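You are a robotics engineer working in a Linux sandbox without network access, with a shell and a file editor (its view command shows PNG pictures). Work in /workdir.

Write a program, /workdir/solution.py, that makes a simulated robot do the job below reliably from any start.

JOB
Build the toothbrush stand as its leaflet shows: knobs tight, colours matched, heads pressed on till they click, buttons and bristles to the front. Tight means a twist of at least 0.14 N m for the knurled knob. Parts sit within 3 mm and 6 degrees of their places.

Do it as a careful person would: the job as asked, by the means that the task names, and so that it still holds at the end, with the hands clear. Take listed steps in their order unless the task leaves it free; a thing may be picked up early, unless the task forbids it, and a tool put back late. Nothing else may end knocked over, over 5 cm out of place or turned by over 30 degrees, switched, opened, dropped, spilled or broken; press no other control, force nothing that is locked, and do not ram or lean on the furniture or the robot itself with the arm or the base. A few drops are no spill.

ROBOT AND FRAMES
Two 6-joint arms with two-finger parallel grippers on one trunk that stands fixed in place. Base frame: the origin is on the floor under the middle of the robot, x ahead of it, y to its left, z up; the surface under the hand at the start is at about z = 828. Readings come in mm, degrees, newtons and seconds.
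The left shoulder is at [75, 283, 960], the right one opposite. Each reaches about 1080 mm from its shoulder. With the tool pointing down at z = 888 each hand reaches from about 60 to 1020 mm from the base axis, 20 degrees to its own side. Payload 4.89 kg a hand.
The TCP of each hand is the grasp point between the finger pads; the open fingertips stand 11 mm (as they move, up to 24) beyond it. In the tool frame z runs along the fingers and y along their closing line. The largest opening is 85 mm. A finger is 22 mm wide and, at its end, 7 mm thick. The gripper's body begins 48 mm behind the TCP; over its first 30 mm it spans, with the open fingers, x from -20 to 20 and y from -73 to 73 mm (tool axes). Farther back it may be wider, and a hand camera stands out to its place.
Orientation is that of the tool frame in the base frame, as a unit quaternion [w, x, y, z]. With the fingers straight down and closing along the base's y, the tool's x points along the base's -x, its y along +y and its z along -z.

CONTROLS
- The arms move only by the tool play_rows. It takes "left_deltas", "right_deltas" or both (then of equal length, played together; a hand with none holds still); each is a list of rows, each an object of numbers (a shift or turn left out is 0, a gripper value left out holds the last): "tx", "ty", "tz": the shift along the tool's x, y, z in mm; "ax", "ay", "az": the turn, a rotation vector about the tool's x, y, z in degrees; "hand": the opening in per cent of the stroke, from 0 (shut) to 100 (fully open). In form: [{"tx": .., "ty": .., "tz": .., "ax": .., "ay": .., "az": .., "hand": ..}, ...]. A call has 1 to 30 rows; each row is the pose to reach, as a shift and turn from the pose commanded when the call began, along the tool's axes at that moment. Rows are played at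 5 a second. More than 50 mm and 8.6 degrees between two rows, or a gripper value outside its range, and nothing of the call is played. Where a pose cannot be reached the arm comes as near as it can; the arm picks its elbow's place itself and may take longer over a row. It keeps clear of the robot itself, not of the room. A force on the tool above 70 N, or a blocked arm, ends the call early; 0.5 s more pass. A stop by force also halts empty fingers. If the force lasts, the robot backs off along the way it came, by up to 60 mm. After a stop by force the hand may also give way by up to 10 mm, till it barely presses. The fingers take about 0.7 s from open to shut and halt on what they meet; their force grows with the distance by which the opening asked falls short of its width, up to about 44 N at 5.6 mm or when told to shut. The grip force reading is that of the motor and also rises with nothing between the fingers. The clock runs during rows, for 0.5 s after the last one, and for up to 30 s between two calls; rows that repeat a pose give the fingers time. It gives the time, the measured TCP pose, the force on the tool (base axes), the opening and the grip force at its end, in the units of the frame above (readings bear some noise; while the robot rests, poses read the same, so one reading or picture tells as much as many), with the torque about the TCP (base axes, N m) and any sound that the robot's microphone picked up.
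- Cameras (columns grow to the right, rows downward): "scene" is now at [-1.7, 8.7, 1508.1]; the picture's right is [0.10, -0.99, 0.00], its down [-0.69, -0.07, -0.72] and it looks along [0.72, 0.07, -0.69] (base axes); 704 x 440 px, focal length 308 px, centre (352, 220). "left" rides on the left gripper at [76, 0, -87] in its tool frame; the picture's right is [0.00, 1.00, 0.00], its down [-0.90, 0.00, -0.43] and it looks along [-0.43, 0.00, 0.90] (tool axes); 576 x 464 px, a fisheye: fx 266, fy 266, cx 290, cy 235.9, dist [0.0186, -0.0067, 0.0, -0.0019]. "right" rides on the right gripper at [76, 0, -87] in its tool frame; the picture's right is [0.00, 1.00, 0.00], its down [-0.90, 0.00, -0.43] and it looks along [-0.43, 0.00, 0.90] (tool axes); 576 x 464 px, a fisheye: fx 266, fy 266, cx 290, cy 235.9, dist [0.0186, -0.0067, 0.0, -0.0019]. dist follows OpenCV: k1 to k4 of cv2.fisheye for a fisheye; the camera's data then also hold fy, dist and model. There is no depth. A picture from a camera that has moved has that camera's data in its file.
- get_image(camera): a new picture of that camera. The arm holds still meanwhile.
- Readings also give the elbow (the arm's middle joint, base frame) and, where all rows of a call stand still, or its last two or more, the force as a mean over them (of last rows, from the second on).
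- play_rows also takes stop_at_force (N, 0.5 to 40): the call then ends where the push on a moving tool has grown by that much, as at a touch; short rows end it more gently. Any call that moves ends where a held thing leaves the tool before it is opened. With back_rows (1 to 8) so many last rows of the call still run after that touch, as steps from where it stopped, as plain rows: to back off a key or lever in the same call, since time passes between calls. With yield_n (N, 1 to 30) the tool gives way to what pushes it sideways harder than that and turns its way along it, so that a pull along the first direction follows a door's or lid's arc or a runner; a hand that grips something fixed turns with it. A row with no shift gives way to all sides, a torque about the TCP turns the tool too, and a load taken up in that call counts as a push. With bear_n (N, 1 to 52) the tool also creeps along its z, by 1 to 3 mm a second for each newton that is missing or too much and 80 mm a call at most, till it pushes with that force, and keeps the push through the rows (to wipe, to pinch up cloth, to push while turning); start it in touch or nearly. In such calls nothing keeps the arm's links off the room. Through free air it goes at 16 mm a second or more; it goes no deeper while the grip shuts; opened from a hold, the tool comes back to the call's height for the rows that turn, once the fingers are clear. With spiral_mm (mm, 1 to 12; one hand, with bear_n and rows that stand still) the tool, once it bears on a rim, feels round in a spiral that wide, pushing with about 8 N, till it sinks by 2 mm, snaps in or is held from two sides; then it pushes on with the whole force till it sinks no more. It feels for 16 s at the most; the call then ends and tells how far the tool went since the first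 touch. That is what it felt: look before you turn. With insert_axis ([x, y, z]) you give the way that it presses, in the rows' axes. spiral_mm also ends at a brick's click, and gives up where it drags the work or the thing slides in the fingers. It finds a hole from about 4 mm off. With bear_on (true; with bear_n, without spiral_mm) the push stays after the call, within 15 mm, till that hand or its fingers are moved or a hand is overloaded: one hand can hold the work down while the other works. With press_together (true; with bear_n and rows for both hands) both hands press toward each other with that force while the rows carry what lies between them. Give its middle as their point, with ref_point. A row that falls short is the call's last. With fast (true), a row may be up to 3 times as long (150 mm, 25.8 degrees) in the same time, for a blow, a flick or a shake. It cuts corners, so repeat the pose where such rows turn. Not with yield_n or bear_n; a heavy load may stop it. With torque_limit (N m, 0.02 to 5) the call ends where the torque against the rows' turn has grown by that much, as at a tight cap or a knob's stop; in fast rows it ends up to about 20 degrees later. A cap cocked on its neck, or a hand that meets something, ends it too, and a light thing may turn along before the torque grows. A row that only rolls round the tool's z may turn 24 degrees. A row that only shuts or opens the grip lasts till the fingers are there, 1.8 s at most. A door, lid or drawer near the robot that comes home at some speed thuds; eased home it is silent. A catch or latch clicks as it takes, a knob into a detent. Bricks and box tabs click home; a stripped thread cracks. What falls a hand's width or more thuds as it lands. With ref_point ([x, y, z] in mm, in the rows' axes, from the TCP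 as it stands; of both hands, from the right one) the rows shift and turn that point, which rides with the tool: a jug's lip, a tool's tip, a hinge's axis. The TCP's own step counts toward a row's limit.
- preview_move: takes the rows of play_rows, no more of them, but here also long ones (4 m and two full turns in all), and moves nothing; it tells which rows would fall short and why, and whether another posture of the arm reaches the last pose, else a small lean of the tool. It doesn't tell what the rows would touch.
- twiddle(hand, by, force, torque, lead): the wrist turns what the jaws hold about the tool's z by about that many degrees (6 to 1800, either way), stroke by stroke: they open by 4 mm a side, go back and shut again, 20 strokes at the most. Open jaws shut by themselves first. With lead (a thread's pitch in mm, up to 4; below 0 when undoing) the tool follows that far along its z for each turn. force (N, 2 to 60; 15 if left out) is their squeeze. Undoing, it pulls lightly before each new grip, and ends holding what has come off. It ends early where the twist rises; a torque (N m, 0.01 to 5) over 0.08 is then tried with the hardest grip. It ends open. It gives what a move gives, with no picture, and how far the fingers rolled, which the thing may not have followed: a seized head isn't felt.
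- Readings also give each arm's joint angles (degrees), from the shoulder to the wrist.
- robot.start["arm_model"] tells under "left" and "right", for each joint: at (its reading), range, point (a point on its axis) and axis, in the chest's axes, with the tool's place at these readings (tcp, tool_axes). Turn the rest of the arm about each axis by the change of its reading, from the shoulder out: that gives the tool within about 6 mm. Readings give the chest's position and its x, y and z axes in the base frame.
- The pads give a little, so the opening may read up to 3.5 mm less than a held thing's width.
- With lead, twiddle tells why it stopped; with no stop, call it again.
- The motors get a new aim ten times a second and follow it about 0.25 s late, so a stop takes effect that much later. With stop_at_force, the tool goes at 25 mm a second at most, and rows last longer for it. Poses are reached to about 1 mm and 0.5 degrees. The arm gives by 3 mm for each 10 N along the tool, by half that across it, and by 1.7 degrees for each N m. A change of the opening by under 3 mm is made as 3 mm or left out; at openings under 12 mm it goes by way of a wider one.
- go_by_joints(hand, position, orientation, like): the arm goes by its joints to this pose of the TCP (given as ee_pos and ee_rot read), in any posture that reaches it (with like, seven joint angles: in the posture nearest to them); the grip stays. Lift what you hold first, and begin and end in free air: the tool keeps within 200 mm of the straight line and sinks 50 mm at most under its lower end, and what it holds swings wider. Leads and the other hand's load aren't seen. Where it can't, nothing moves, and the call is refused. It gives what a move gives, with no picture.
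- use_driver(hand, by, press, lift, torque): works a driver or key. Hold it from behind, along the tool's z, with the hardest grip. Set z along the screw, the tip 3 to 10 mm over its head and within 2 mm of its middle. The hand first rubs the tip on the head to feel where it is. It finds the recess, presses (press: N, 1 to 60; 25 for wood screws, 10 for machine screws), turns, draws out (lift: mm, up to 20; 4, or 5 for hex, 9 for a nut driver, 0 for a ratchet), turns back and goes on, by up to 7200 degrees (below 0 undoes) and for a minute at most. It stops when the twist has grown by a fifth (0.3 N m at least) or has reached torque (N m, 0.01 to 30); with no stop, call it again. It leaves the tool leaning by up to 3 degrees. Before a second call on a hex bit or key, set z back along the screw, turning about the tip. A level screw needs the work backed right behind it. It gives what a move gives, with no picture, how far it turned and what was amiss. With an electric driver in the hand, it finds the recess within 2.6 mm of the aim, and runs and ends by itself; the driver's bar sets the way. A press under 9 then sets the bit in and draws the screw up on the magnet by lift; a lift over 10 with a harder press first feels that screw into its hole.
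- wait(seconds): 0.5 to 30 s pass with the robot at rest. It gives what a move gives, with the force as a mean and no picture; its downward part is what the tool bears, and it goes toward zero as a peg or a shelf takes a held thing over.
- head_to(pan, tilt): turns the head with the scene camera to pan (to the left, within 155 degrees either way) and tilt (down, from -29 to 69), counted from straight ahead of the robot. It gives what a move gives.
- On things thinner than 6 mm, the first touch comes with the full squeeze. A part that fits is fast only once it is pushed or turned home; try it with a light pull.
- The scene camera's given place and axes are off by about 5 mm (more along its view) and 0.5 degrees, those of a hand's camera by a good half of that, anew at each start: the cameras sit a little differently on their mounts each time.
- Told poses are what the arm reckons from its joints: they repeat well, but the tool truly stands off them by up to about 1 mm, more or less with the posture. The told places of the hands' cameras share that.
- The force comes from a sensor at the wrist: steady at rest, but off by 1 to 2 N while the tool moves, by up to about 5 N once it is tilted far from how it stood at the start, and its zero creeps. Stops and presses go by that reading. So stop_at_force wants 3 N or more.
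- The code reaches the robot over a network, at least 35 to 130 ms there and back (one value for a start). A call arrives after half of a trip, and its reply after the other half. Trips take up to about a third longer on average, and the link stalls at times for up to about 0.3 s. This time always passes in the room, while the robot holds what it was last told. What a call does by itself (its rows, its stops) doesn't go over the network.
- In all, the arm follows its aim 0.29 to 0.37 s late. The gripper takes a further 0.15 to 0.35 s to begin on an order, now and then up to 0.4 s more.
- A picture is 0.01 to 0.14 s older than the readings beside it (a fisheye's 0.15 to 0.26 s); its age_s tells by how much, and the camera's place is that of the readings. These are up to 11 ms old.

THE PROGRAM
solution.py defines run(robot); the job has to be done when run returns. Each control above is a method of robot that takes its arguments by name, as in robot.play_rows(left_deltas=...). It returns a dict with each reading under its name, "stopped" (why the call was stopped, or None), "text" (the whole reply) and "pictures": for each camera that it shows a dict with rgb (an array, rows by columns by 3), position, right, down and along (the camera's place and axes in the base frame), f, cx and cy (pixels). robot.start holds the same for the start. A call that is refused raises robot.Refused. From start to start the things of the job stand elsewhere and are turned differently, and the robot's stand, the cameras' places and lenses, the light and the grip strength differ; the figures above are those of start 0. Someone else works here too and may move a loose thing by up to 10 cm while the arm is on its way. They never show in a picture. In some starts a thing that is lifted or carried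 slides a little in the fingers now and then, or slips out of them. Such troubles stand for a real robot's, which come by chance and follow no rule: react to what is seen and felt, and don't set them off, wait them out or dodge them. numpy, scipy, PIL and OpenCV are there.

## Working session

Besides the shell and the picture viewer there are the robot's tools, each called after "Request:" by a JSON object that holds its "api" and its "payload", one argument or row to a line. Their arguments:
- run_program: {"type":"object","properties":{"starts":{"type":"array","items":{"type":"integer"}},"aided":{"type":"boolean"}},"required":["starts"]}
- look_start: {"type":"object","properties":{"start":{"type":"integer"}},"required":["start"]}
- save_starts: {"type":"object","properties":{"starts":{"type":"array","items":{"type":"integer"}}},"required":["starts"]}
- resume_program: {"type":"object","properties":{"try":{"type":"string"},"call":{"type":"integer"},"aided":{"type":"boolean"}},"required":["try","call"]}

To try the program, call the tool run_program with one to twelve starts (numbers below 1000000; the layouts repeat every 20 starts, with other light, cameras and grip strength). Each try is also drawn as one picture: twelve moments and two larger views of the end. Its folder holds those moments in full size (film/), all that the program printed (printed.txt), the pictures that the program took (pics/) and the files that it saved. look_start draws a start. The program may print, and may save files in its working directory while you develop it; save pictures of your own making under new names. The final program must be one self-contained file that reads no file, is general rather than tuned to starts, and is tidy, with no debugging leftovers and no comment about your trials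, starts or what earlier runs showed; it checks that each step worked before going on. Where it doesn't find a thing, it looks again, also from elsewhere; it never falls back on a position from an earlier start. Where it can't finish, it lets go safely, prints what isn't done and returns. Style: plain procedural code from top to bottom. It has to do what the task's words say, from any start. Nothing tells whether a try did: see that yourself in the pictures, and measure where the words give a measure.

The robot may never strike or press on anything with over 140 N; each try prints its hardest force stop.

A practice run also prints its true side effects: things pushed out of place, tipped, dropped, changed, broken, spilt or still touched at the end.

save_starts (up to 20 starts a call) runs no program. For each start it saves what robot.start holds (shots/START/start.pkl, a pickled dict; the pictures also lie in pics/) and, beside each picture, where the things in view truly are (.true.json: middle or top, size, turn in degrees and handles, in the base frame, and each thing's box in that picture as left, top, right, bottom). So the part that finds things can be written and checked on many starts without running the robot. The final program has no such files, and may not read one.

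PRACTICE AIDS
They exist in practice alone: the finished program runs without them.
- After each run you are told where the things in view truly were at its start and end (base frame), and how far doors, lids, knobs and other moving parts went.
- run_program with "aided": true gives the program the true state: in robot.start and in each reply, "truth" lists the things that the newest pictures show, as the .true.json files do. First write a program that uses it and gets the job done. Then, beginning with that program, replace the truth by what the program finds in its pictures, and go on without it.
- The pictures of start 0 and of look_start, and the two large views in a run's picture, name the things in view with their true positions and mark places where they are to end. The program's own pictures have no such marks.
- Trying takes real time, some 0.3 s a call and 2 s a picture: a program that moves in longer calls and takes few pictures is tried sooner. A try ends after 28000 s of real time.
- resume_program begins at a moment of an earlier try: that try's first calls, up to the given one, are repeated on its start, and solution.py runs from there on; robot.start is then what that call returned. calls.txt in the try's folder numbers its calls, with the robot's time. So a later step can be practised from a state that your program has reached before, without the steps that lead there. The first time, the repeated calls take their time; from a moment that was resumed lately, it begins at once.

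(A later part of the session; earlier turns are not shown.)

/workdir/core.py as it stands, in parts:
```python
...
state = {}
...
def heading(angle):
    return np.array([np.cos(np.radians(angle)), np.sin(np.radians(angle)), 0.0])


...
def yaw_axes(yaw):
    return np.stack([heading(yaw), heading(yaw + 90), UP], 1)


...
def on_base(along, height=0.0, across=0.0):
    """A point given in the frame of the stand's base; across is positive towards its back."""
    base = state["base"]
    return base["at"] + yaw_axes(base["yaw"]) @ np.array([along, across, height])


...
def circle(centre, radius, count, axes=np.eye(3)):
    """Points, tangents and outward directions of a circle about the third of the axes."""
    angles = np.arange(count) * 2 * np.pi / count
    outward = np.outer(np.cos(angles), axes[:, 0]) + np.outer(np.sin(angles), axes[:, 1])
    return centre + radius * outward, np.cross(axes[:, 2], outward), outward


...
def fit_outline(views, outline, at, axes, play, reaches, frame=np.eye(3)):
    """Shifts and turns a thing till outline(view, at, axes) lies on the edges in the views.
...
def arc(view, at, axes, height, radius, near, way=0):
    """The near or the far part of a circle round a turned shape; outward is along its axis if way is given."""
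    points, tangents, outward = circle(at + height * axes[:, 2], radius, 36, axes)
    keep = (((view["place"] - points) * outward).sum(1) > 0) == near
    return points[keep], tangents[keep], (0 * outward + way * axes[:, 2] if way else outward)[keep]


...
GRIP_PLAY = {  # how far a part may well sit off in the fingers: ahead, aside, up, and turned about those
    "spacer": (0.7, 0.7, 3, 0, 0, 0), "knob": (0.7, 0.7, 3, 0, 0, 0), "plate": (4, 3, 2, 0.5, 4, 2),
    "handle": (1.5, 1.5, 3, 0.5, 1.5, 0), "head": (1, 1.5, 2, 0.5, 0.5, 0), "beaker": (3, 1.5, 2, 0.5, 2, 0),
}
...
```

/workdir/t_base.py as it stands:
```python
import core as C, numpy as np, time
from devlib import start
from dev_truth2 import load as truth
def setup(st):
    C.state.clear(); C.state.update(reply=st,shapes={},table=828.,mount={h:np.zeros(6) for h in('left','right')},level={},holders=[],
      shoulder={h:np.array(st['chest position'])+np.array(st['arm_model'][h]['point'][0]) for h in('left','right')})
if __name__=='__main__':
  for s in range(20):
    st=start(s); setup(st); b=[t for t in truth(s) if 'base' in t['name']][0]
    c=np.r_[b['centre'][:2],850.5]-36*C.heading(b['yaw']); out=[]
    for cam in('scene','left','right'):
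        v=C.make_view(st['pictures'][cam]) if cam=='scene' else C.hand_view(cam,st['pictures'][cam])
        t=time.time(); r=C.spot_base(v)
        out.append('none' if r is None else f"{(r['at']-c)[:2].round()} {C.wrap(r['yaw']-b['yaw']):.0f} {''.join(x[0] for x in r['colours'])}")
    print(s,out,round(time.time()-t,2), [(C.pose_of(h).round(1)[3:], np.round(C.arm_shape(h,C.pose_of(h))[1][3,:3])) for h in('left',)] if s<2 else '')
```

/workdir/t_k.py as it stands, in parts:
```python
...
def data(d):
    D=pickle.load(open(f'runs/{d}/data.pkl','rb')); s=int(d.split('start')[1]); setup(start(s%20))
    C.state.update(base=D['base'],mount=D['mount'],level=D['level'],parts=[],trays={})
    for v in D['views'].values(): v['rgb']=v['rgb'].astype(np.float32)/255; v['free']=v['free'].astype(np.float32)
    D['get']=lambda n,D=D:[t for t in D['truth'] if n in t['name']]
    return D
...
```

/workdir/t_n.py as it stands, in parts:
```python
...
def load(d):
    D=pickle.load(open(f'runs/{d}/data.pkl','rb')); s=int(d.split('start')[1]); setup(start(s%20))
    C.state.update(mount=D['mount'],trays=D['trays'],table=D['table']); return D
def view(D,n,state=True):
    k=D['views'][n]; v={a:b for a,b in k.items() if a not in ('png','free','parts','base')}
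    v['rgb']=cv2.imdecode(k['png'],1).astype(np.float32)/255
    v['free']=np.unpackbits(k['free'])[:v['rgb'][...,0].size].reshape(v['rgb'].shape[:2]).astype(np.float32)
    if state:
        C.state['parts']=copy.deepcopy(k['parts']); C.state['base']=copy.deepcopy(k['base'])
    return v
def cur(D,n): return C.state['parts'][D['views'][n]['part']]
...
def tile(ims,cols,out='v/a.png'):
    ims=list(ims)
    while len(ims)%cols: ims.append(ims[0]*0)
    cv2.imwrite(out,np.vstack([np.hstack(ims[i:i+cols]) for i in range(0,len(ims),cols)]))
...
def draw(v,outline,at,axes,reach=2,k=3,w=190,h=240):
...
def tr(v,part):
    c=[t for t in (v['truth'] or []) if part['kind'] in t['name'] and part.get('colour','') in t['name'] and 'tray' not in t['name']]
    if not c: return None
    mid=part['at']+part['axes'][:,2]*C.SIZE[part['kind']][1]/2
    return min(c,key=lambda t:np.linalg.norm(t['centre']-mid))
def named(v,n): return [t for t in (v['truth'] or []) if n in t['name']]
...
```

```bash
cd /workdir && cat src/dev.txt src/z_jam.py t_n.py t_mock.py; ls runs
```

```text
import pickle,inspect as _insp,time as _time
OUT=open('out.txt','w'); KEPT=[]; FITS=[]
def say(*a): _print(f"{state['reply']['time']:6.1f}",*a,file=OUT); OUT.flush()
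def r1(x,n=1): return np.round(np.asarray(x,float),n).tolist()
def dump(): pickle.dump(dict(views=KEPT,truth=state['robot'].start.get('truth'),mount=state['mount'],trays=state['trays'],table=state['table']),open('data.pkl','wb'))
def look(camera):
    r=state["robot"].get_image(camera=camera); picture=r["pictures"][camera]; state['LT']=r.get('truth')
    v=make_view(picture) if camera == "scene" else hand_view(camera, picture)
    k={a:b for a,b in v.items() if a not in('rgb','free')}
    k.update(png=cv2.imencode('.png',picture['rgb'],[cv2.IMWRITE_PNG_COMPRESSION,1])[1],free=np.packbits(v['free']>0),truth=r.get('truth'),hand=camera,time=state['reply']['time'],
             tag='/'.join(f.function for f in _insp.stack(0)[1:3]),part=state.get('DEVPART'),parts=pickle.loads(pickle.dumps(state['parts'])),base=dict(state.get('base',{})))
    KEPT.append(k); return v
def true_of(part):
    c=[t for t in (state.get('LT') or []) if part['kind'] in t['name'] and part.get('colour','') in t['name'] and 'tray' not in t['name']]
    if not c or 'at' not in part: return ''
    mid=part['at']+part['axes'][:,2]*SIZE[part['kind']][1]/2
    t=min(c,key=lambda t:np.linalg.norm(t['centre']-mid))
    return f"err {r1(mid-t['centre'])} yaw {wrap(yaw_of(part)-t['yaw']):.1f} lean {np.degrees(np.arccos(min(1,part['axes'][2,2]))):.1f}/{t['tilt']}"
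def fits():
    s=' '.join(f'{a:.2f}({b})' for a,b in FITS); FITS.clear(); return s
def hook(name,after):
    f=globals()[name]
    def g(*a,**k):
        try: r=f(*a,**k)
        except Trouble as e: say('  !',name,e,fits()); raise
        after(r,*a,**k); return r
    globals()[name]=g
def status(h): return f"{r1(pose_of(h))} F={r1(force_on(h))} op={opening_of(h):.1f}"
def _call(r,name,**k):
    extra=[l for l in r['text'].split('\n') if l and not any(l.startswith(p) for p in('time','left_','right_','chest','head ','truth','left joints allow','right joints allow'))]
    extra=[l for l in extra if 'changed by as much as was asked' not in l]
    if extra: say('    >',name,extra)
    if name=='twiddle': say('    twiddled',status(k['hand']),r[k['hand']+'_ft_torque'])
hook('call',_call)
LAST=[None]
hook('fit_outline',lambda r,*a,**k:(FITS.append((r[2],r[3])),LAST.__setitem__(0,r[0])))
hook('fit_mount',lambda r,h,v:(FITS.clear(),say('mount',h,r,r1(state['mount'][h],2),r1(state['base']['at']),round(state['base']['yaw'],2))))
hook('spot_tray',lambda r,*a:say('tray',r and (r1(r['at']),r['yaw'])))
hook('find_upright',lambda r,v,p,*a:say(' find',name_of(p),r,r1(p.get('at',0)),true_of(p),fits(),f'v{len(KEPT)-1}'))
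hook('measure_grip',lambda r,v,p:say(' grip',r1(p['grip'][0]),true_of(p),fits(),f'v{len(KEPT)-1}'))
hook('follow_stand',lambda r,*a:say(' stand',r,r1(state['base']['at']),round(state['base']['yaw'],2),fits()))
hook('inspect',lambda r,v,p:say(' inspect',name_of(p),p['placed'],p['done'],r1(p['at']-seat_target(p)[0]),true_of(p),'z',round(LAST[0][2]-seat_target(p)[0][2],1),fits(),f'v{len(KEPT)-1}'))
hook('aim',lambda r,v,p:p['kind']=='head' and say(' aim',r1(r-seat_target(p)[0]),fits()))
hook('find_lying',lambda r,v,p,*a:say(' lying',name_of(p),r,r1(p.get('at',0)),r1(p['axes'][:,2],2) if r else '',true_of(p),fits(),f'v{len(KEPT)-1}'))
hook('examine',lambda r,p:say(' examined',r,true_of(p),r1(p['axes'][:,2],2)))
hook('choose_grip',lambda r,p,t:say(' plan',r and (r[0],r1(r[1],0),round(r[3]),r1(r[2][0],0),r[2][3])))
hook('poise',lambda r,p,f,*a:say(' poise miss',r1(f-in_hand(p)),status(p['held'])))
hook('feel_down',lambda r,p,l,f:say(' down',f,'N left',round(r,1),status(p['held'])))
hook('take',lambda r,h,*a:say(' took',r,status(h)))
hook('roll',lambda r,h,by,**k:k and say('  roll',round(by),status(h),r[h+'_ft_torque'],r[h+'_gripper_force']))
hook('press_head',lambda r,p:say(' pressed',status(p['held'])))
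hook('travel',lambda r,*a,**k:None)
_print=print
def print(*a,**k):
    if not k: say('PRINT',*a)
    _print(*a,**k)
_install=install
def install(part,along):
    state['DEVPART']=[p is part for p in state['parts']].index(True); say('INSTALL',name_of(part),along,f'cpu {_time.process_time():.0f}'); _install(part,along); dump()
_recover=recover
def recover(part): say('RECOVER',status(state['working'])); _recover(part)
_run=run
def run(robot):
    try: _run(robot); say('END')
    finally: dump()

def run(robot):
    st=robot.start
    state.update(robot=robot,reply=st,parts=[],shapes={},trays={},holders=[],table=828.,mount={h:np.zeros(6) for h in('left','right')},shoulder={'left':np.array([60,420,960.]),'right':np.array([60,-420,960.])})
    h='left'
    def rep(t,pic=True):
        r=call('wait',seconds=0.5); s=''
        if pic:
            q=robot.get_image(camera=h); s=[(t['name'][:6],list(map(int,t['centre'])),t['yaw'],t['tilt']) for t in q.get('truth',[]) if 'spacer' in t['name'] and t['centre'][1]>500 or 'tray' in t['name']]
        print(t,np.round(pose_of(h),1).tolist(),r.get(h+'_mean force'),r[h+'_ft_torque'],opening_of(h),s)
    def rock(a):
        n=int(abs(a)//4); return play(h,[make_row((0,0,0),(a*k/n,0,0)) for k in list(range(1,n+1))+[n]],ref_point=[0,0,40])
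    p0=pose_of(h)
    shift(h,UP*5)
    for a in (8,8,8,8): rock(a); rep('in plane')
    rock(-32); rep('back')
    set_opening(h,34); glide(h,[raised(p0,30),make_pose(p0+[0,0,30,0,0],90),make_pose(p0,90)]); set_opening(h,0); shift(h,UP*5); rep('regripped')
    for a in (8,8,8,8): rock(a); rep('across')
    rock(-32); rep('back')
import core as C, numpy as np, pickle, cv2, sys, copy
from t_base import setup
from devlib import start
def load(d):
    D=pickle.load(open(f'runs/{d}/data.pkl','rb')); s=int(d.split('start')[1]); setup(start(s%20))
    C.state.update(mount=D['mount'],trays=D['trays'],table=D['table']); return D
def view(D,n,state=True):
    k=D['views'][n]; v={a:b for a,b in k.items() if a not in ('png','free','parts','base')}
    v['rgb']=cv2.imdecode(k['png'],1).astype(np.float32)/255
    v['free']=np.unpackbits(k['free'])[:v['rgb'][...,0].size].reshape(v['rgb'].shape[:2]).astype(np.float32)
    if state:
        C.state['parts']=copy.deepcopy(k['parts']); C.state['base']=copy.deepcopy(k['base'])
    return v
def cur(D,n): return C.state['parts'][D['views'][n]['part']]
def show(rgb,g=0.7): return (255*np.clip(rgb,0,1)**g).astype(np.uint8)[:,:,::-1].copy()
def tile(ims,cols,out='v/a.png'):
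    ims=list(ims)
    while len(ims)%cols: ims.append(ims[0]*0)
    cv2.imwrite(out,np.vstack([np.hstack(ims[i:i+cols]) for i in range(0,len(ims),cols)]))
def label(im,t): cv2.putText(im,str(t),(5,15),0,.5,(0,255,255),1); return im
def sheet(D,ns,cols=3,scale=1):
    tile([label(cv2.resize(show(view(D,n,False)['rgb']),None,fx=scale,fy=scale,interpolation=cv2.INTER_AREA),f"{n} {D['views'][n]['tag']}") for n in ns],cols)
def draw(v,outline,at,axes,reach=2,k=3,w=190,h=240):
    im=cv2.resize(show(v['rgb']),None,fx=k,fy=k,interpolation=cv2.INTER_CUBIC); P=[]
    for s in outline(v,at,axes):
        if not len(s[0]): continue
        n,o,f,sight=C.find_edges(v,s,reach)
        for p,q,ok in zip(C.project(v,s[0]),C.project(v,s[0]+n*o[:,None]),f):
            cv2.circle(im,tuple(((p+.5)*k).astype(int)),1,(0,0,255),-1); P.append((p+.5)*k)
            if ok: cv2.circle(im,tuple(((q+.5)*k).astype(int)),1,(0,255,255),-1)
    c=np.clip((np.min(P,0)+np.max(P,0))/2,(w,h),np.array(im.shape[1::-1])-(w,h)).astype(int); return im[c[1]-h:c[1]+h,c[0]-w:c[0]+w].copy()
def tr(v,part):
    c=[t for t in (v['truth'] or []) if part['kind'] in t['name'] and part.get('colour','') in t['name'] and 'tray' not in t['name']]
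    if not c: return None
    mid=part['at']+part['axes'][:,2]*C.SIZE[part['kind']][1]/2
    return min(c,key=lambda t:np.linalg.norm(t['centre']-mid))
def named(v,n): return [t for t in (v['truth'] or []) if n in t['name']]
if __name__=='__main__':
    D=load(sys.argv[1]); sheet(D,[int(a) for a in sys.argv[2:]])
"""Kinematic mock: exercises the control flow of solution.py (perception stubbed) to catch Python errors."""
import sys,os,numpy as np,copy,importlib.util
from scipy.spatial.transform import Rotation as R
from devlib import start
import t_plan, core
s=int(sys.argv[1]); P=float(sys.argv[2]); rng=np.random.default_rng(s)
t_plan.world(s); W=copy.deepcopy({k:core.state[k] for k in('base','parts','trays','holders')}); st=start(s)
spec=importlib.util.spec_from_file_location('sol','solution.py'); S=importlib.util.module_from_spec(spec)
os.makedirs('/tmp/mock',exist_ok=True); spec.loader.exec_module(S); S.OUT=open('/tmp/mock/out.txt','w'); os.chdir('/tmp/mock')
class Robot:
    class Refused(Exception): pass
    def __init__(s):
        s.start=st; s.r=dict(st); s.yaw={'left':0.,'right':0.}
    def out(s,stopped=None,text=''): s.r.update(stopped=stopped,text=text,time=s.r['time']+1); return dict(s.r)
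    def play_rows(s,**k):
        h='left' if 'left_deltas' in k else 'right'; rows=k[h+'_deltas']; assert 1<=len(rows)<=30
        p,A=S.measured(h); prev=np.zeros(6); stopped=None
        for row in rows:
            v=np.array([row.get(c,0) for c in('tx','ty','tz','ax','ay','az')]); d=v-prev
            assert np.linalg.norm(d[:3])<=50.01,d
            dr=np.degrees((R.from_rotvec(prev[3:],degrees=True).inv()*R.from_rotvec(v[3:],degrees=True)).magnitude())
            assert dr<=8.61 or (dr<=24.01 and not np.any(v[:5])),(dr,v); prev=v
            B=A@R.from_rotvec(v[3:],degrees=True).as_matrix(); s.yaw[h]+=S.wrap(np.degrees(np.arctan2(-B[0,1],B[1,1]))-s.yaw[h])
            if 'hand' in row:
                assert 0<=row['hand']<=100; o=row['hand']*.85; part=S.state['parts'][S.state.get('DEVPART') or 0]
                s.r[h+'_opening']=S.GRASP[part['kind']][2]-.4 if o<20.5 and (o==0 or part['kind']=='knob') else o
        x,y,z,w=R.from_matrix(B).as_quat(); s.r[h+'_ee_pos']=p+A@v[:3]; s.r[h+'_ee_rot']=[w,x,y,z]
        s.r[h+'_joint angles']=[0]*6+[s.yaw[h]*(1 if h=='left' else -1)]
        if len(S.carried(h)) and len(rows)>6 and 'stop_at_force' not in k and rng.random()<P: s.r[h+'_opening']=0; stopped='held thing left'
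        return s.out(stopped,'heard: snap' if rng.random()<.3 else '')
    def twiddle(s,**k): return s.out(None,'rose to the torque asked for')
    def wait(s,**k): return s.out()
    def get_image(s,camera): return dict(s.r,pictures=st['pictures'])
def survey():
    S.state.update(base=W['base'],trays=W['trays'],holders=W['holders']); S.use('left'); pool=list(W['parts'])
    for p in S.state['parts']:
        q=[q for q in pool if q['kind']==p['kind'] and q.get('colour')==p.get('colour')][0]; pool=[x for x in pool if x is not q]; p.update(q)
S.survey=survey
real=S.fit_outline
def fo(views,outline,at,axes,*a):
    real(views[:1],outline,at,axes,*a); ok=rng.random()>P; S.LAST[0]=at
    return at,axes,.8*ok,80*ok
S.fit_outline=fo
ru,rl=S.find_upright,S.find_lying
def fu(views,part,near,spread):
    ru(views[:1],dict(part),near,min(spread,25))
    if part.get('lost'):
        if 'at' not in part:
            if part.get('fallen') and part['kind']!='plate' and not part.get('was') : return False
            part.update(at=np.r_[part['last seen'][:2] if part['kind']!='plate' else (640,0),828.],axes=S.yaw_axes(-70)); part['was']=False
        return S.upright(part)
    return rng.random()>P
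def fl(views,part,near,spread):
    rl(views[:1],dict(part,axes=np.eye(3)),near,25)
    if 'at' not in part: part.update(at=np.array([640,30,828+S.SIZE[part['kind']][0]]),axes=S.lying_axes(rng.uniform(0,360)),was=True)
    return True
S.find_upright,S.find_lying=fu,fl
S.run(Robot())
002_start1
003_start2
004_start0
005_start12
005_start17
005_start18
005_start2
005_start4
005_start8
006_start4
007_start12
007_start17
007_start18
007_start8
008_start0
009_start12
009_start17
009_start18
009_start8
010_start12
010_start17
010_start18
010_start8
011_start0
011_start12
011_start17
011_start4
012_start13
012_start18
012_start2
012_start5
013_start13
013_start18
013_start2
013_start5
014_start13
015_start13
```

```bash
cd /workdir && sed -n '/INSTALL beaker/,$p' runs/013_start18/out.txt | cut -c1-220; sed -n '/INSTALL beaker/,$p' runs/013_start5/out.txt | cut -c1-220; python3 t_n.py 013_start18 67 68 69 70 71 72
```

```text
 718.0 INSTALL beaker 159.0 cpu 20
 718.0  plan ('right', [617.0, 245.0, 905.0, -30.0, 0.0], -60, [707.0, 99.0, 851.0], 0)
 723.1  find beaker True [617.7, 245.8, 832.2] err [0.7, 0.8, 0.7] yaw -40.0 lean 0.0/0 0.99(75) v67
 729.0  took True [617.5, 245.7, 905.8, -30.0, -0.1] F=[-0.8, -0.6, 2.4] op=55.6
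 733.8  stand False [735.2, -57.8, 850.7] 100.18 0.16(10)
 733.8  grip [-4.4, -0.3, 75.6] err [1.7, -3.9, -2.0] yaw -39.7 lean 0.8/0 0.28(17) v68
 735.0  poise miss [-0.5, 0.3, -0.5] [706.0, 101.8, 934.8, -60.3, 0.5] F=[-0.4, -0.1, 0.1] op=55.6
 736.3  down 4 N left 7.4 [706.2, 102.1, 930.7, -60.3, 0.5] F=[-0.3, -0.3, 1.3] op=55.6
 737.5  stand False [735.2, -57.8, 850.7] 100.18 0.17(9)
 737.5  grip [-9.3, -0.2, 76.3] err [3.1, -5.1, -2.8] yaw -39.3 lean 3.7/1 0.47(29) v69
 738.8  poise miss [-0.1, 0.6, -0.4] [705.8, 101.3, 935.9, -60.3, 4.3] F=[0.1, -0.2, -1.6] op=55.6
 740.1  down 4 N left 5.7 [705.7, 101.4, 930.2, -60.3, 4.3] F=[-0.4, -0.2, 0.5] op=55.6
 743.5  poise miss [0.6, -0.2, -0.0] [705.5, 100.7, 935.5, -60.1, 4.2] F=[-0.7, 0.1, -0.7] op=55.6
 744.9  down 4 N left 5.6 [705.6, 100.6, 930.1, -60.1, 4.2] F=[-0.5, -0.2, 0.8] op=55.6
 747.2  poise miss [0.2, -0.1, 0.3] [704.9, 103.6, 935.2, -60.0, 4.3] F=[-0.2, 0.1, -0.2] op=55.6
 748.6  down 4 N left 6.2 [705.2, 103.2, 930.7, -60.1, 4.4] F=[-0.7, -0.6, 0.9] op=55.6
 752.0  poise miss [-0.0, -0.5, 0.1] [706.8, 102.5, 935.3, -60.1, 4.1] F=[-0.1, -0.2, -1.0] op=55.6
 753.4  down 4 N left 6.2 [706.7, 102.4, 930.6, -60.1, 4.1] F=[-0.5, 0.7, 0.7] op=55.6
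 755.7  poise miss [0.4, -0.5, 0.5] [703.3, 102.4, 935.0, -60.1, 4.2] F=[0.2, -0.3, -1.1] op=55.6
 757.1  down 4 N left 5.6 [703.5, 102.3, 930.0, -60.1, 4.1] F=[-0.3, -0.1, 0.1] op=55.6
 759.4  poise miss [-0.6, -0.2, 0.2] [705.1, 100.7, 935.3, -60.1, 4.2] F=[-0.4, 0.4, -1.2] op=55.6
 760.7  down 4 N left 5.3 [704.7, 100.7, 929.7, -60.1, 4.1] F=[-0.2, -0.2, 0.5] op=55.6
 768.2  stand True [734.5, -57.9, 850.7] 100.1 0.45(85) 0.45(85)
 768.2  inspect beaker False False [-0.5, -1.3, 2.3] err [0.2, -0.5, -1.5] yaw -39.1 lean 0.3/11 z 3.6 0.50(76) v71
 768.2 PRINT Mishap: the beaker is not seen to be home
 768.2 RECOVER [701.2, -22.1, 1080.7, 0.2, -19.7] F=[-0.2, -1.0, 0.7] op=85.0
 774.4  stand True [734.8, -57.8, 850.7] 100.09 0.45(85) 0.45(85)
 780.4  inspect beaker True True [0.6, -2.0, 0.0] err [1.7, -1.6, -3.8] yaw -178.9 lean 0.3/11 z 1.1 0.43(98) v74
 784.6 PRINT The stand is built.
 784.6 END
 784.2 INSTALL beaker 159.0 cpu 22
 784.2  plan ('left', [694.0, 362.0, 905.0, -30.0, 0.0], -75, [785.0, 204.0, 850.0], 0)
 794.1  find beaker True [694.1, 361.6, 831.9] err [0.1, -0.4, 0.4] yaw -178.0 lean 0.0/0 0.99(75) v81
 799.8  took True [693.8, 361.9, 904.9, -30.0, 0.1] F=[0.3, 0.1, 0.1] op=56.2
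 804.7  stand False [757.9, 47.0, 850.4] 80.35 0.00(0)
 804.7  grip [-0.5, -0.0, 73.0] err [-0.2, 0.3, -0.8] yaw -178.0 lean 0.5/0 0.18(11) v82
 806.0  poise miss [0.5, -0.1, -0.1] [784.0, 204.3, 931.5, -75.0, 0.1] F=[0.5, -0.1, -0.3] op=56.2
 807.8  down 4 N left 2.5 [783.9, 203.9, 922.9, -75.0, 0.1] F=[0.4, -0.2, 0.7] op=56.2
 815.5  stand True [758.5, 46.6, 850.4] 80.46 0.42(79) 0.11(21)
 815.5  inspect beaker True True [-0.9, -0.4, 0.0] err [-0.1, -1.0, 0.9] yaw 37.5 lean 0.2/0 z 0.2 0.51(77) v84
 819.4 PRINT The stand is built.
 819.4 END
```

View /workdir/v/a.png

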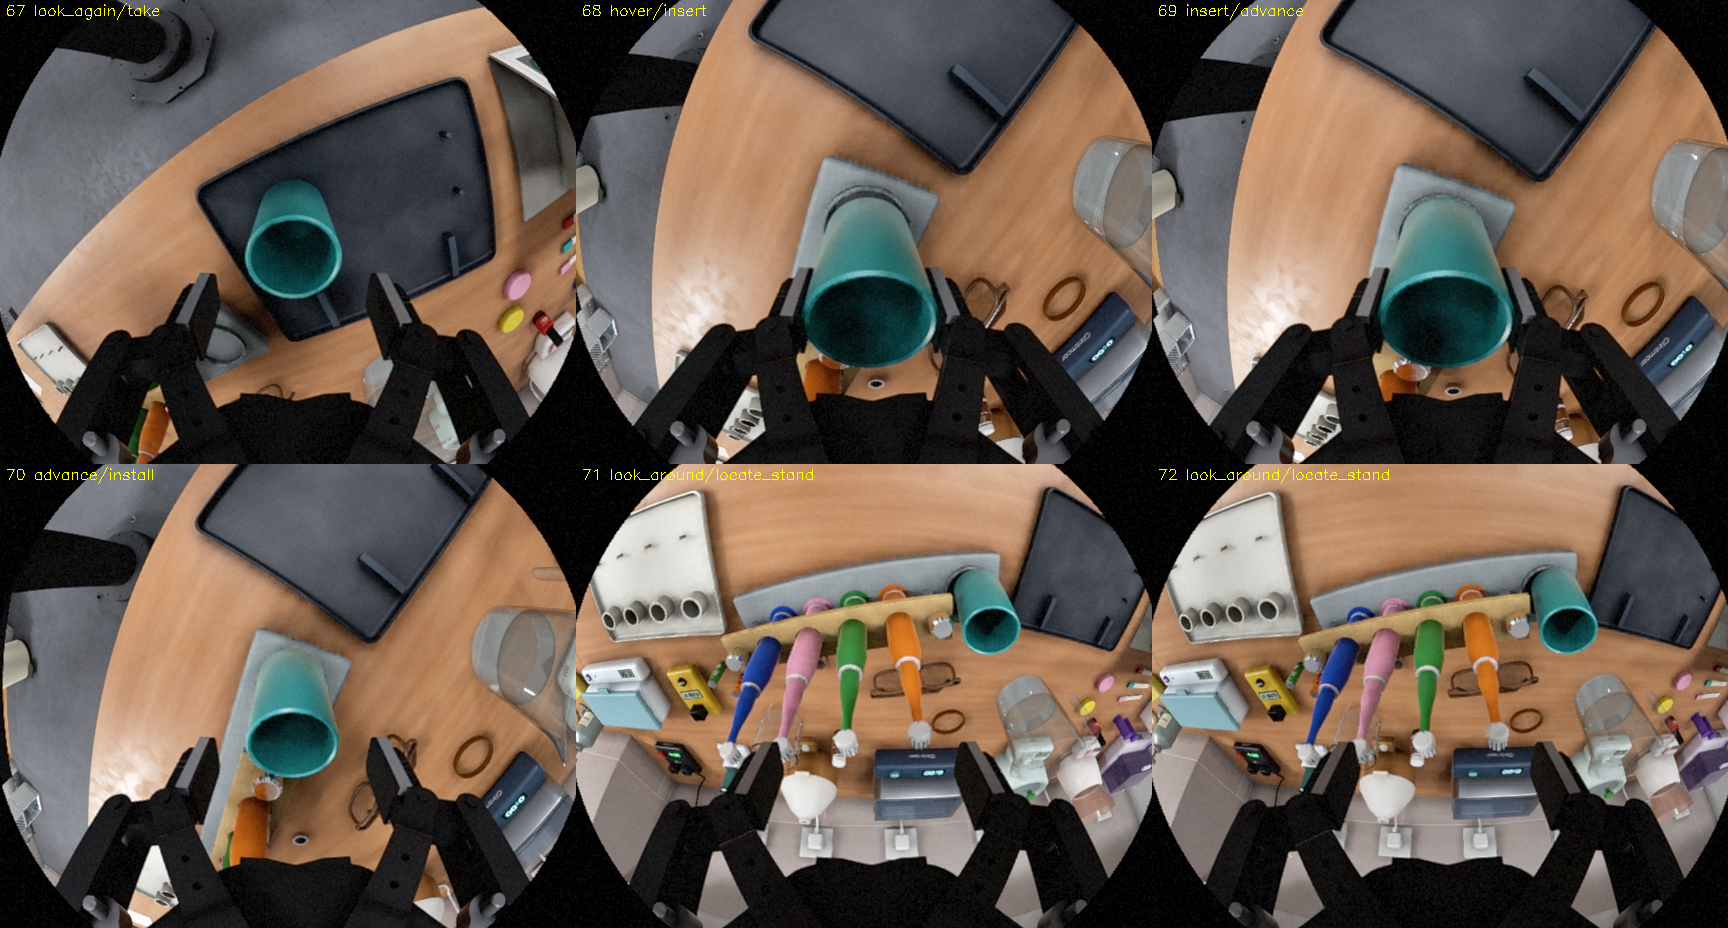

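```bash
cd /workdir && cat > t_x.py <<'E'
from t_n import *
ims=[]
def ol(view,at,axes):
    seen=view,at,axes
    return [C.circle(at+85*axes[:,2],25.5,48,axes)+("dark",None), C.arc(*seen,85,28,False)+("teal",None), C.arc(*seen,0,28,True,-1)+("teal",None)]
for run,ns in (('013_start18',(68,69)),('013_start5',(82,)),('011_start4',(75,))):
    D=load(run)
    for n in ns:
        v=view(D,n); p=cur(D,n); print(run,n,D['views'][n]['tag'],p.get('held'))
        place,ax=v['tool']
        g=p['grip']; at,axes=place+ax@g[0],ax@g[1]
        t=tr(v,dict(p,at=at,axes=axes)); print(' prior err',np.round(at+axes[:,2]*42.5-t['centre'],1),t['tilt'],t['size'] if 'size' in t else '')
        ims.append(draw(v,ol,at,axes,3,k=3,w=260,h=330))
tile(ims,4)
E
python3 t_x.py
```

```text
013_start18 68 hover/insert right
 prior err [-0.1 -0.4  0. ] 0 [56.0, 56.0, 85.0]
013_start18 69 insert/advance right
 prior err [ 1.9 -3.3 -2. ] 1 [56.0, 56.0, 85.0]
013_start5 82 hover/insert left
 prior err [-0.2  0.3 -0.8] 0 [56.0, 56.0, 85.0]
011_start4 75 aim/insert right
 prior err [ 0.1  1.6 -1.3] 0 [56.0, 56.0, 85.0]
```

View /workdir/v/a.png

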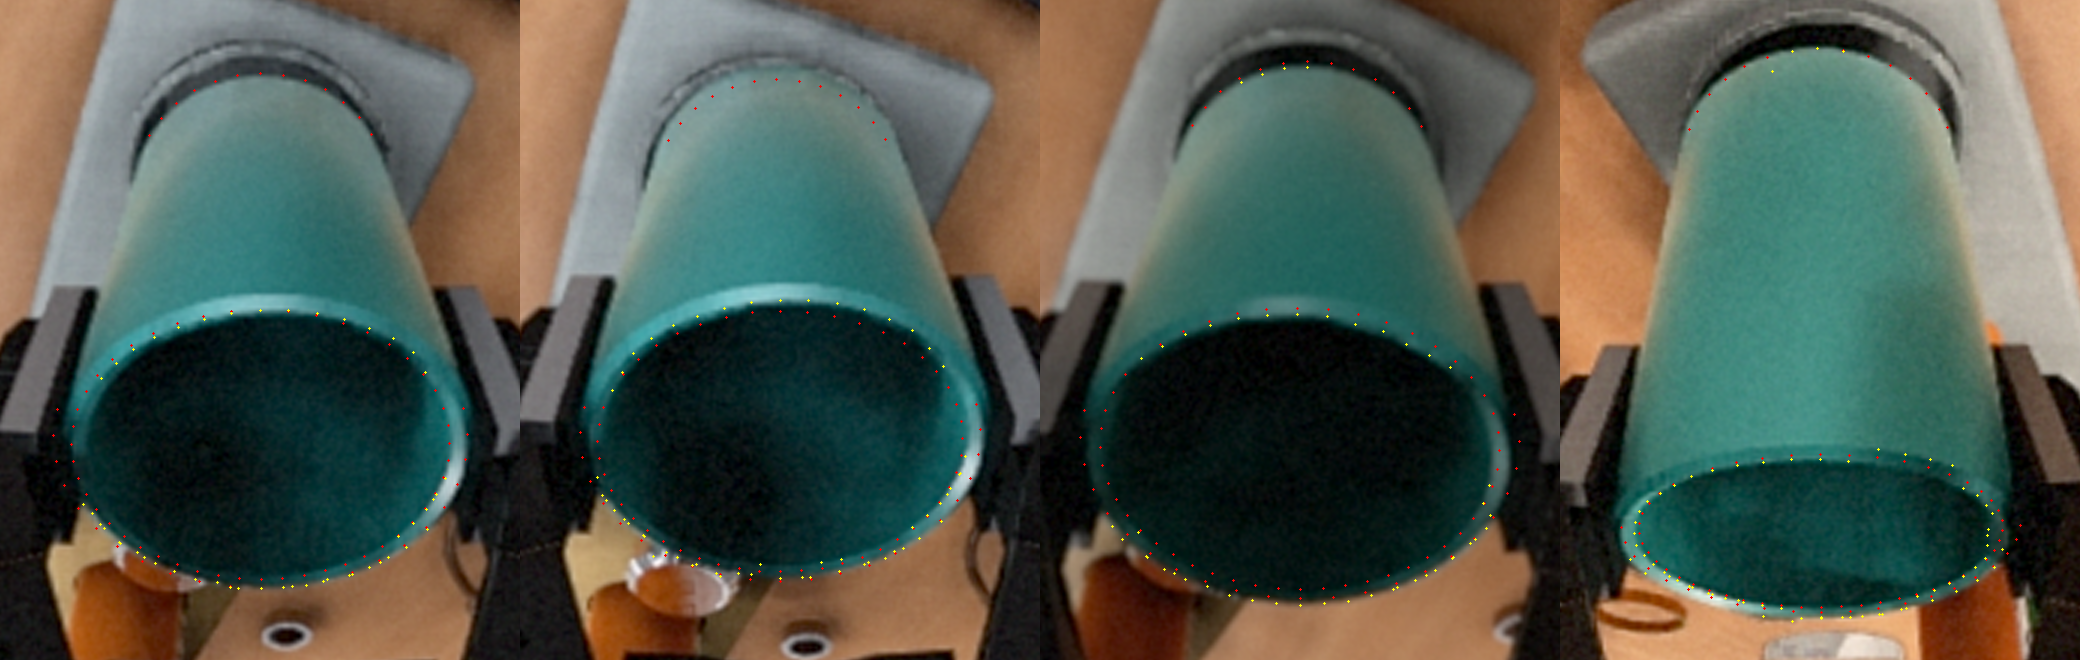

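```bash
cd /workdir && grep -l "INSTALL beaker" runs/*/out.txt; cat > t_x.py <<'E'
from t_n import *
import glob
from scipy.spatial.transform import Rotation as R
rng=np.random.default_rng(0)
def ol(view,at,axes):
    seen=view,at,axes
    return [C.arc(*seen,85,25.3,True)+("dark",None), C.arc(*seen,85,28,False)+("teal",None), C.arc(*seen,0,28,True,-1)+(None,None)]
def ring(view,at,axes):
    return [C.arc(view,at,axes,5,29.5,True)+("dark",None)]
ims=[]
for f in sorted(glob.glob('runs/01[123]*/data.pkl')):
    run=f.split('/')[1]
    D=load(run)
    for n,k in enumerate(D['views']):
        if k.get('part') is None or k['parts'][k['part']]['kind']!='beaker' or not k['parts'][k['part']].get('held'): continue
        v=view(D,n); p=cur(D,n); print(run,n,D['views'][n]['tag'],p.get('held'))
        place,ax=v['tool']
        g=p['grip']; at,axes=place+ax@g[0],ax@g[1]
        t=tr(v,dict(p,at=at,axes=axes)); yaw=np.degrees(np.arctan2(-ax[0,1],ax[1,1])); F=C.yaw_axes(yaw)
        print('  prior err',np.round((at+axes[:,2]*42.5-t['centre'])@F,1),t['tilt'])
        for i in range(3):
            d=F@(rng.normal(size=3)*(2,.5,1.5))*(i>0)
            a,x,s,c=C.fit_outline([v],ol,at+d,axes,C.GRIP_PLAY['beaker'],(5,2.5,1.5),F)
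            print('   fit',np.round((a+x[:,2]*42.5-t['centre'])@F,1),'foot-prior',np.round((a-at)@F,1),'lean',round(np.degrees(np.arccos(x[2,2])),1),round(s,2),c)
        b=named(v,'base')[0]; rt=np.r_[(np.array(b['centre'])+C.heading(b['yaw'])*123)[:2],C.state['base']['at'][2]]
        print('  ring prior',np.round((C.on_base(159)-rt)@F,1))
        for i in range(3):
            d=F@(rng.normal(size=3)*(2,2,0))*(i>0)
            a,x,s,c=C.fit_outline([v],ring,C.on_base(159)+d,np.eye(3),(3,3,0,0,0,0),(5,2.5,1.5))
            print('   ring',np.round((a-rt)@F,1),round(s,2),c)
        ims.append(draw(v,ring,a,x,2,k=4,w=220,h=130))
tile(ims,3)
E
python3 t_x.py
```

```text
runs/011_start4/out.txt
runs/013_start18/out.txt
runs/013_start5/out.txt
011_start4 75 aim/insert right
  prior err [ 1.4  0.7 -1.3] 0
   fit [ 0.6  0.2 -0.1] foot-prior [-0.7 -0.3  1.2] lean 0.2 0.83 38
   fit [ 0.6  0.2 -0.1] foot-prior [-0.7 -0.3  1.2] lean 0.3 0.83 38
   fit [ 0.8  0.2 -0.3] foot-prior [-0.6 -0.3  1. ] lean 0.2 0.83 38
  ring prior [-0.3 -1.7  0. ]
   ring [ 1.1 -0.2  0. ] 0.67 10
   ring [-3.6  1.7  0. ] 0.47 7
   ring [ 1.  -0.3  0. ] 0.73 11
011_start4 77 aim/insert right
  prior err [ 0.   0.  -1.2] 0
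   fit [-0.8 -0.2 -0.3] foot-prior [-0.4 -0.4  0.9] lean 0.8 0.9 35
   fit [-0.8 -0.2 -0.3] foot-prior [-0.4 -0.4  0.9] lean 0.8 0.9 35
   fit [-0.7 -0.2 -0.6] foot-prior [-0.3 -0.4  0.6] lean 0.8 0.9 35
  ring prior [-0.3 -1.7  0. ]
   ring [-0.1 -0.8  0. ] 0.69 9
   ring [-0.2 -0.9  0. ] 0.62 8
   ring [ 0.1 -0.7  0. ] 0.77 10
011_start4 79 aim/insert right
  prior err [-0.  -0.1 -1.1] 0
   fit [-0.5 -0.3 -0.1] foot-prior [-0.  -0.3  1. ] lean 0.6 0.9 35
   fit [-0.6 -0.3  0.3] foot-prior [-0.1 -0.4  1.4] lean 0.7 0.9 35
   fit [-0.5 -0.3 -0.1] foot-prior [-0.  -0.3  1. ] lean 0.7 0.9 35
  ring prior [-0.3 -1.7  0. ]
   ring [ 0.2 -0.6  0. ] 0.69 9
   ring [ 0.4 -0.4 -0. ] 0.77 10
   ring [-0.1 -0.8  0. ] 0.62 8
011_start4 81 aim/insert right
  prior err [-0.2 -0.6 -0.5] 0
   fit [-1.  -0.6  0.3] foot-prior [-0.2 -0.   0.8] lean 0.6 0.9 35
   fit [-0.8 -0.6  0.1] foot-prior [-0.1 -0.1  0.6] lean 0.5 0.9 35
   fit [-1.2 -0.6  0.8] foot-prior [-0.4 -0.1  1.3] lean 0.7 0.9 35
  ring prior [-0.3 -1.7  0. ]
   ring [ 0.4 -0.2  0. ] 0.77 10
   ring [ 0.5  0.  -0. ] 0.77 10
   ring [ 0.4 -0.2  0. ] 0.77 10
011_start4 83 aim/insert right
  prior err [ 0.2 -0.5 -0.2] 0
   fit [-0.6 -0.7  0.9] foot-prior [-0.3 -0.3  1.1] lean 1.0 0.9 35
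   fit [-0.8 -0.7  1.2] foot-prior [-0.4 -0.3  1.4] lean 1.1 0.9 35
   fit [-0.6 -0.6  0.9] foot-prior [-0.3 -0.2  1.1] lean 1.1 0.9 35
  ring prior [-0.3 -1.7  0. ]
   ring [ 0.3 -0.9  0. ] 0.92 12
   ring [ 0.2 -0.8  0. ] 0.92 12
   ring [ 0.4 -0.8  0. ] 0.85 11
011_start4 85 aim/insert right
  prior err [ 1.   0.3 -0.4] 0
   fit [-0.3 -0.1  0.5] foot-prior [-0.7 -0.5  0.9] lean 0.8 0.87 34
   fit [-0.5 -0.1  0.8] foot-prior [-0.8 -0.5  1.2] lean 0.9 0.9 35
   fit [-0.1 -0.1  0.1] foot-prior [-0.6 -0.5  0.5] lean 0.7 0.87 34
  ring prior [-0.3 -1.7  0. ]
   ring [ 0.3 -0.5  0. ] 0.69 9
   ring [ 0.3 -0.5  0. ] 0.77 10
   ring [-0.2 -1.4  0. ] 0.69 9
011_start4 87 aim/insert right
  prior err [ 0.2 -0.1 -0.6] 0
   fit [-0.2 -0.7  0.3] foot-prior [ 0.2 -0.6  0.9] lean 0.7 0.9 35
   fit [-0.2 -0.7  0.3] foot-prior [ 0.2 -0.6  0.9] lean 0.7 0.9 35
   fit [-0.4 -0.7  0.7] foot-prior [ 0.1 -0.6  1.3] lean 0.7 0.9 35
  ring prior [-0.3 -1.7  0. ]
   ring [ 0.2 -2.6  0. ] 0.85 11
   ring [ 0.4 -2.   0. ] 0.69 9
   ring [-0.4 -1.7  0. ] 0.46 6
011_start4 89 aim/insert right
  prior err [ 0.5  0.1 -0.5] 0
   fit [-1.  -0.3  0. ] foot-prior [-1.  -0.6  0.5] lean 1.1 0.9 35
   fit [-1.1 -0.4  0.2] foot-prior [-1.1 -0.7  0.7] lean 1.1 0.9 35
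   fit [-1.  -0.3  0.1] foot-prior [-1.  -0.6  0.6] lean 1.1 0.9 35
  ring prior [-0.3 -1.7  0. ]
   ring [-0.5 -1.3  0. ] 0.46 6
   ring [-1.3 -1.8  0. ] 0.69 9
   ring [-1.1 -1.9 -0. ] 0.62 8
013_start18 68 hover/insert right
  prior err [ 0.3 -0.3  0. ] 0
   fit [ 0.7  0.3 -0. ] foot-prior [ 0.9  0.3 -0. ] lean 0.7 0.88 35
   fit [0.6 0.3 0.3] foot-prior [0.8 0.3 0.3] lean 0.7 0.88 35
   fit [ 0.9  0.3 -0.4] foot-prior [ 1.   0.3 -0.4] lean 0.6 0.85 35
  ring prior [-0.3  0.7  0. ]
   ring [ 0.4 -0.2  0. ] 1.0 13
   ring [ 0.4 -0.2  0. ] 1.0 13
   ring [-3.3  0.9  0. ] 0.46 6
013_start18 69 insert/advance right
  prior err [ 3.8 -0.  -2. ] 1
   fit [ 1.   0.5 -0.7] foot-prior [-2.9  0.4  1.3] lean 0.4 0.82 33
   fit [ 1.3  0.5 -1.3] foot-prior [-2.6  0.5  0.7] lean 0.4 0.78 31
   fit [ 1.   0.6 -0.5] foot-prior [-2.8  0.5  1.5] lean 0.4 0.8 32
  ring prior [-0.3  0.7  0. ]
   ring [-4.1 -0.  -0. ] 0.62 8
   ring [-4.   0.1 -0. ] 0.62 8
   ring [-4.1 -0.1 -0. ] 0.77 10
013_start5 82 hover/insert left
  prior err [-0.4 -0.1 -0.8] 0
   fit [ 0.5 -0.7 -0.4] foot-prior [ 1.2 -0.4  0.4] lean 0.9 0.82 33
   fit [ 0.5 -0.7 -0.2] foot-prior [ 1.2 -0.4  0.5] lean 0.9 0.82 33
   fit [ 0.5 -0.7 -0.3] foot-prior [ 1.2 -0.3  0.5] lean 0.9 0.82 33
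  ring prior [ 0.1 -0.9  0. ]
   ring [ 1.2 -1.7  0. ] 1.0 13
   ring [ 1.2 -1.7  0. ] 1.0 13
   ring [ 1.2 -1.8  0. ] 1.0 13
```

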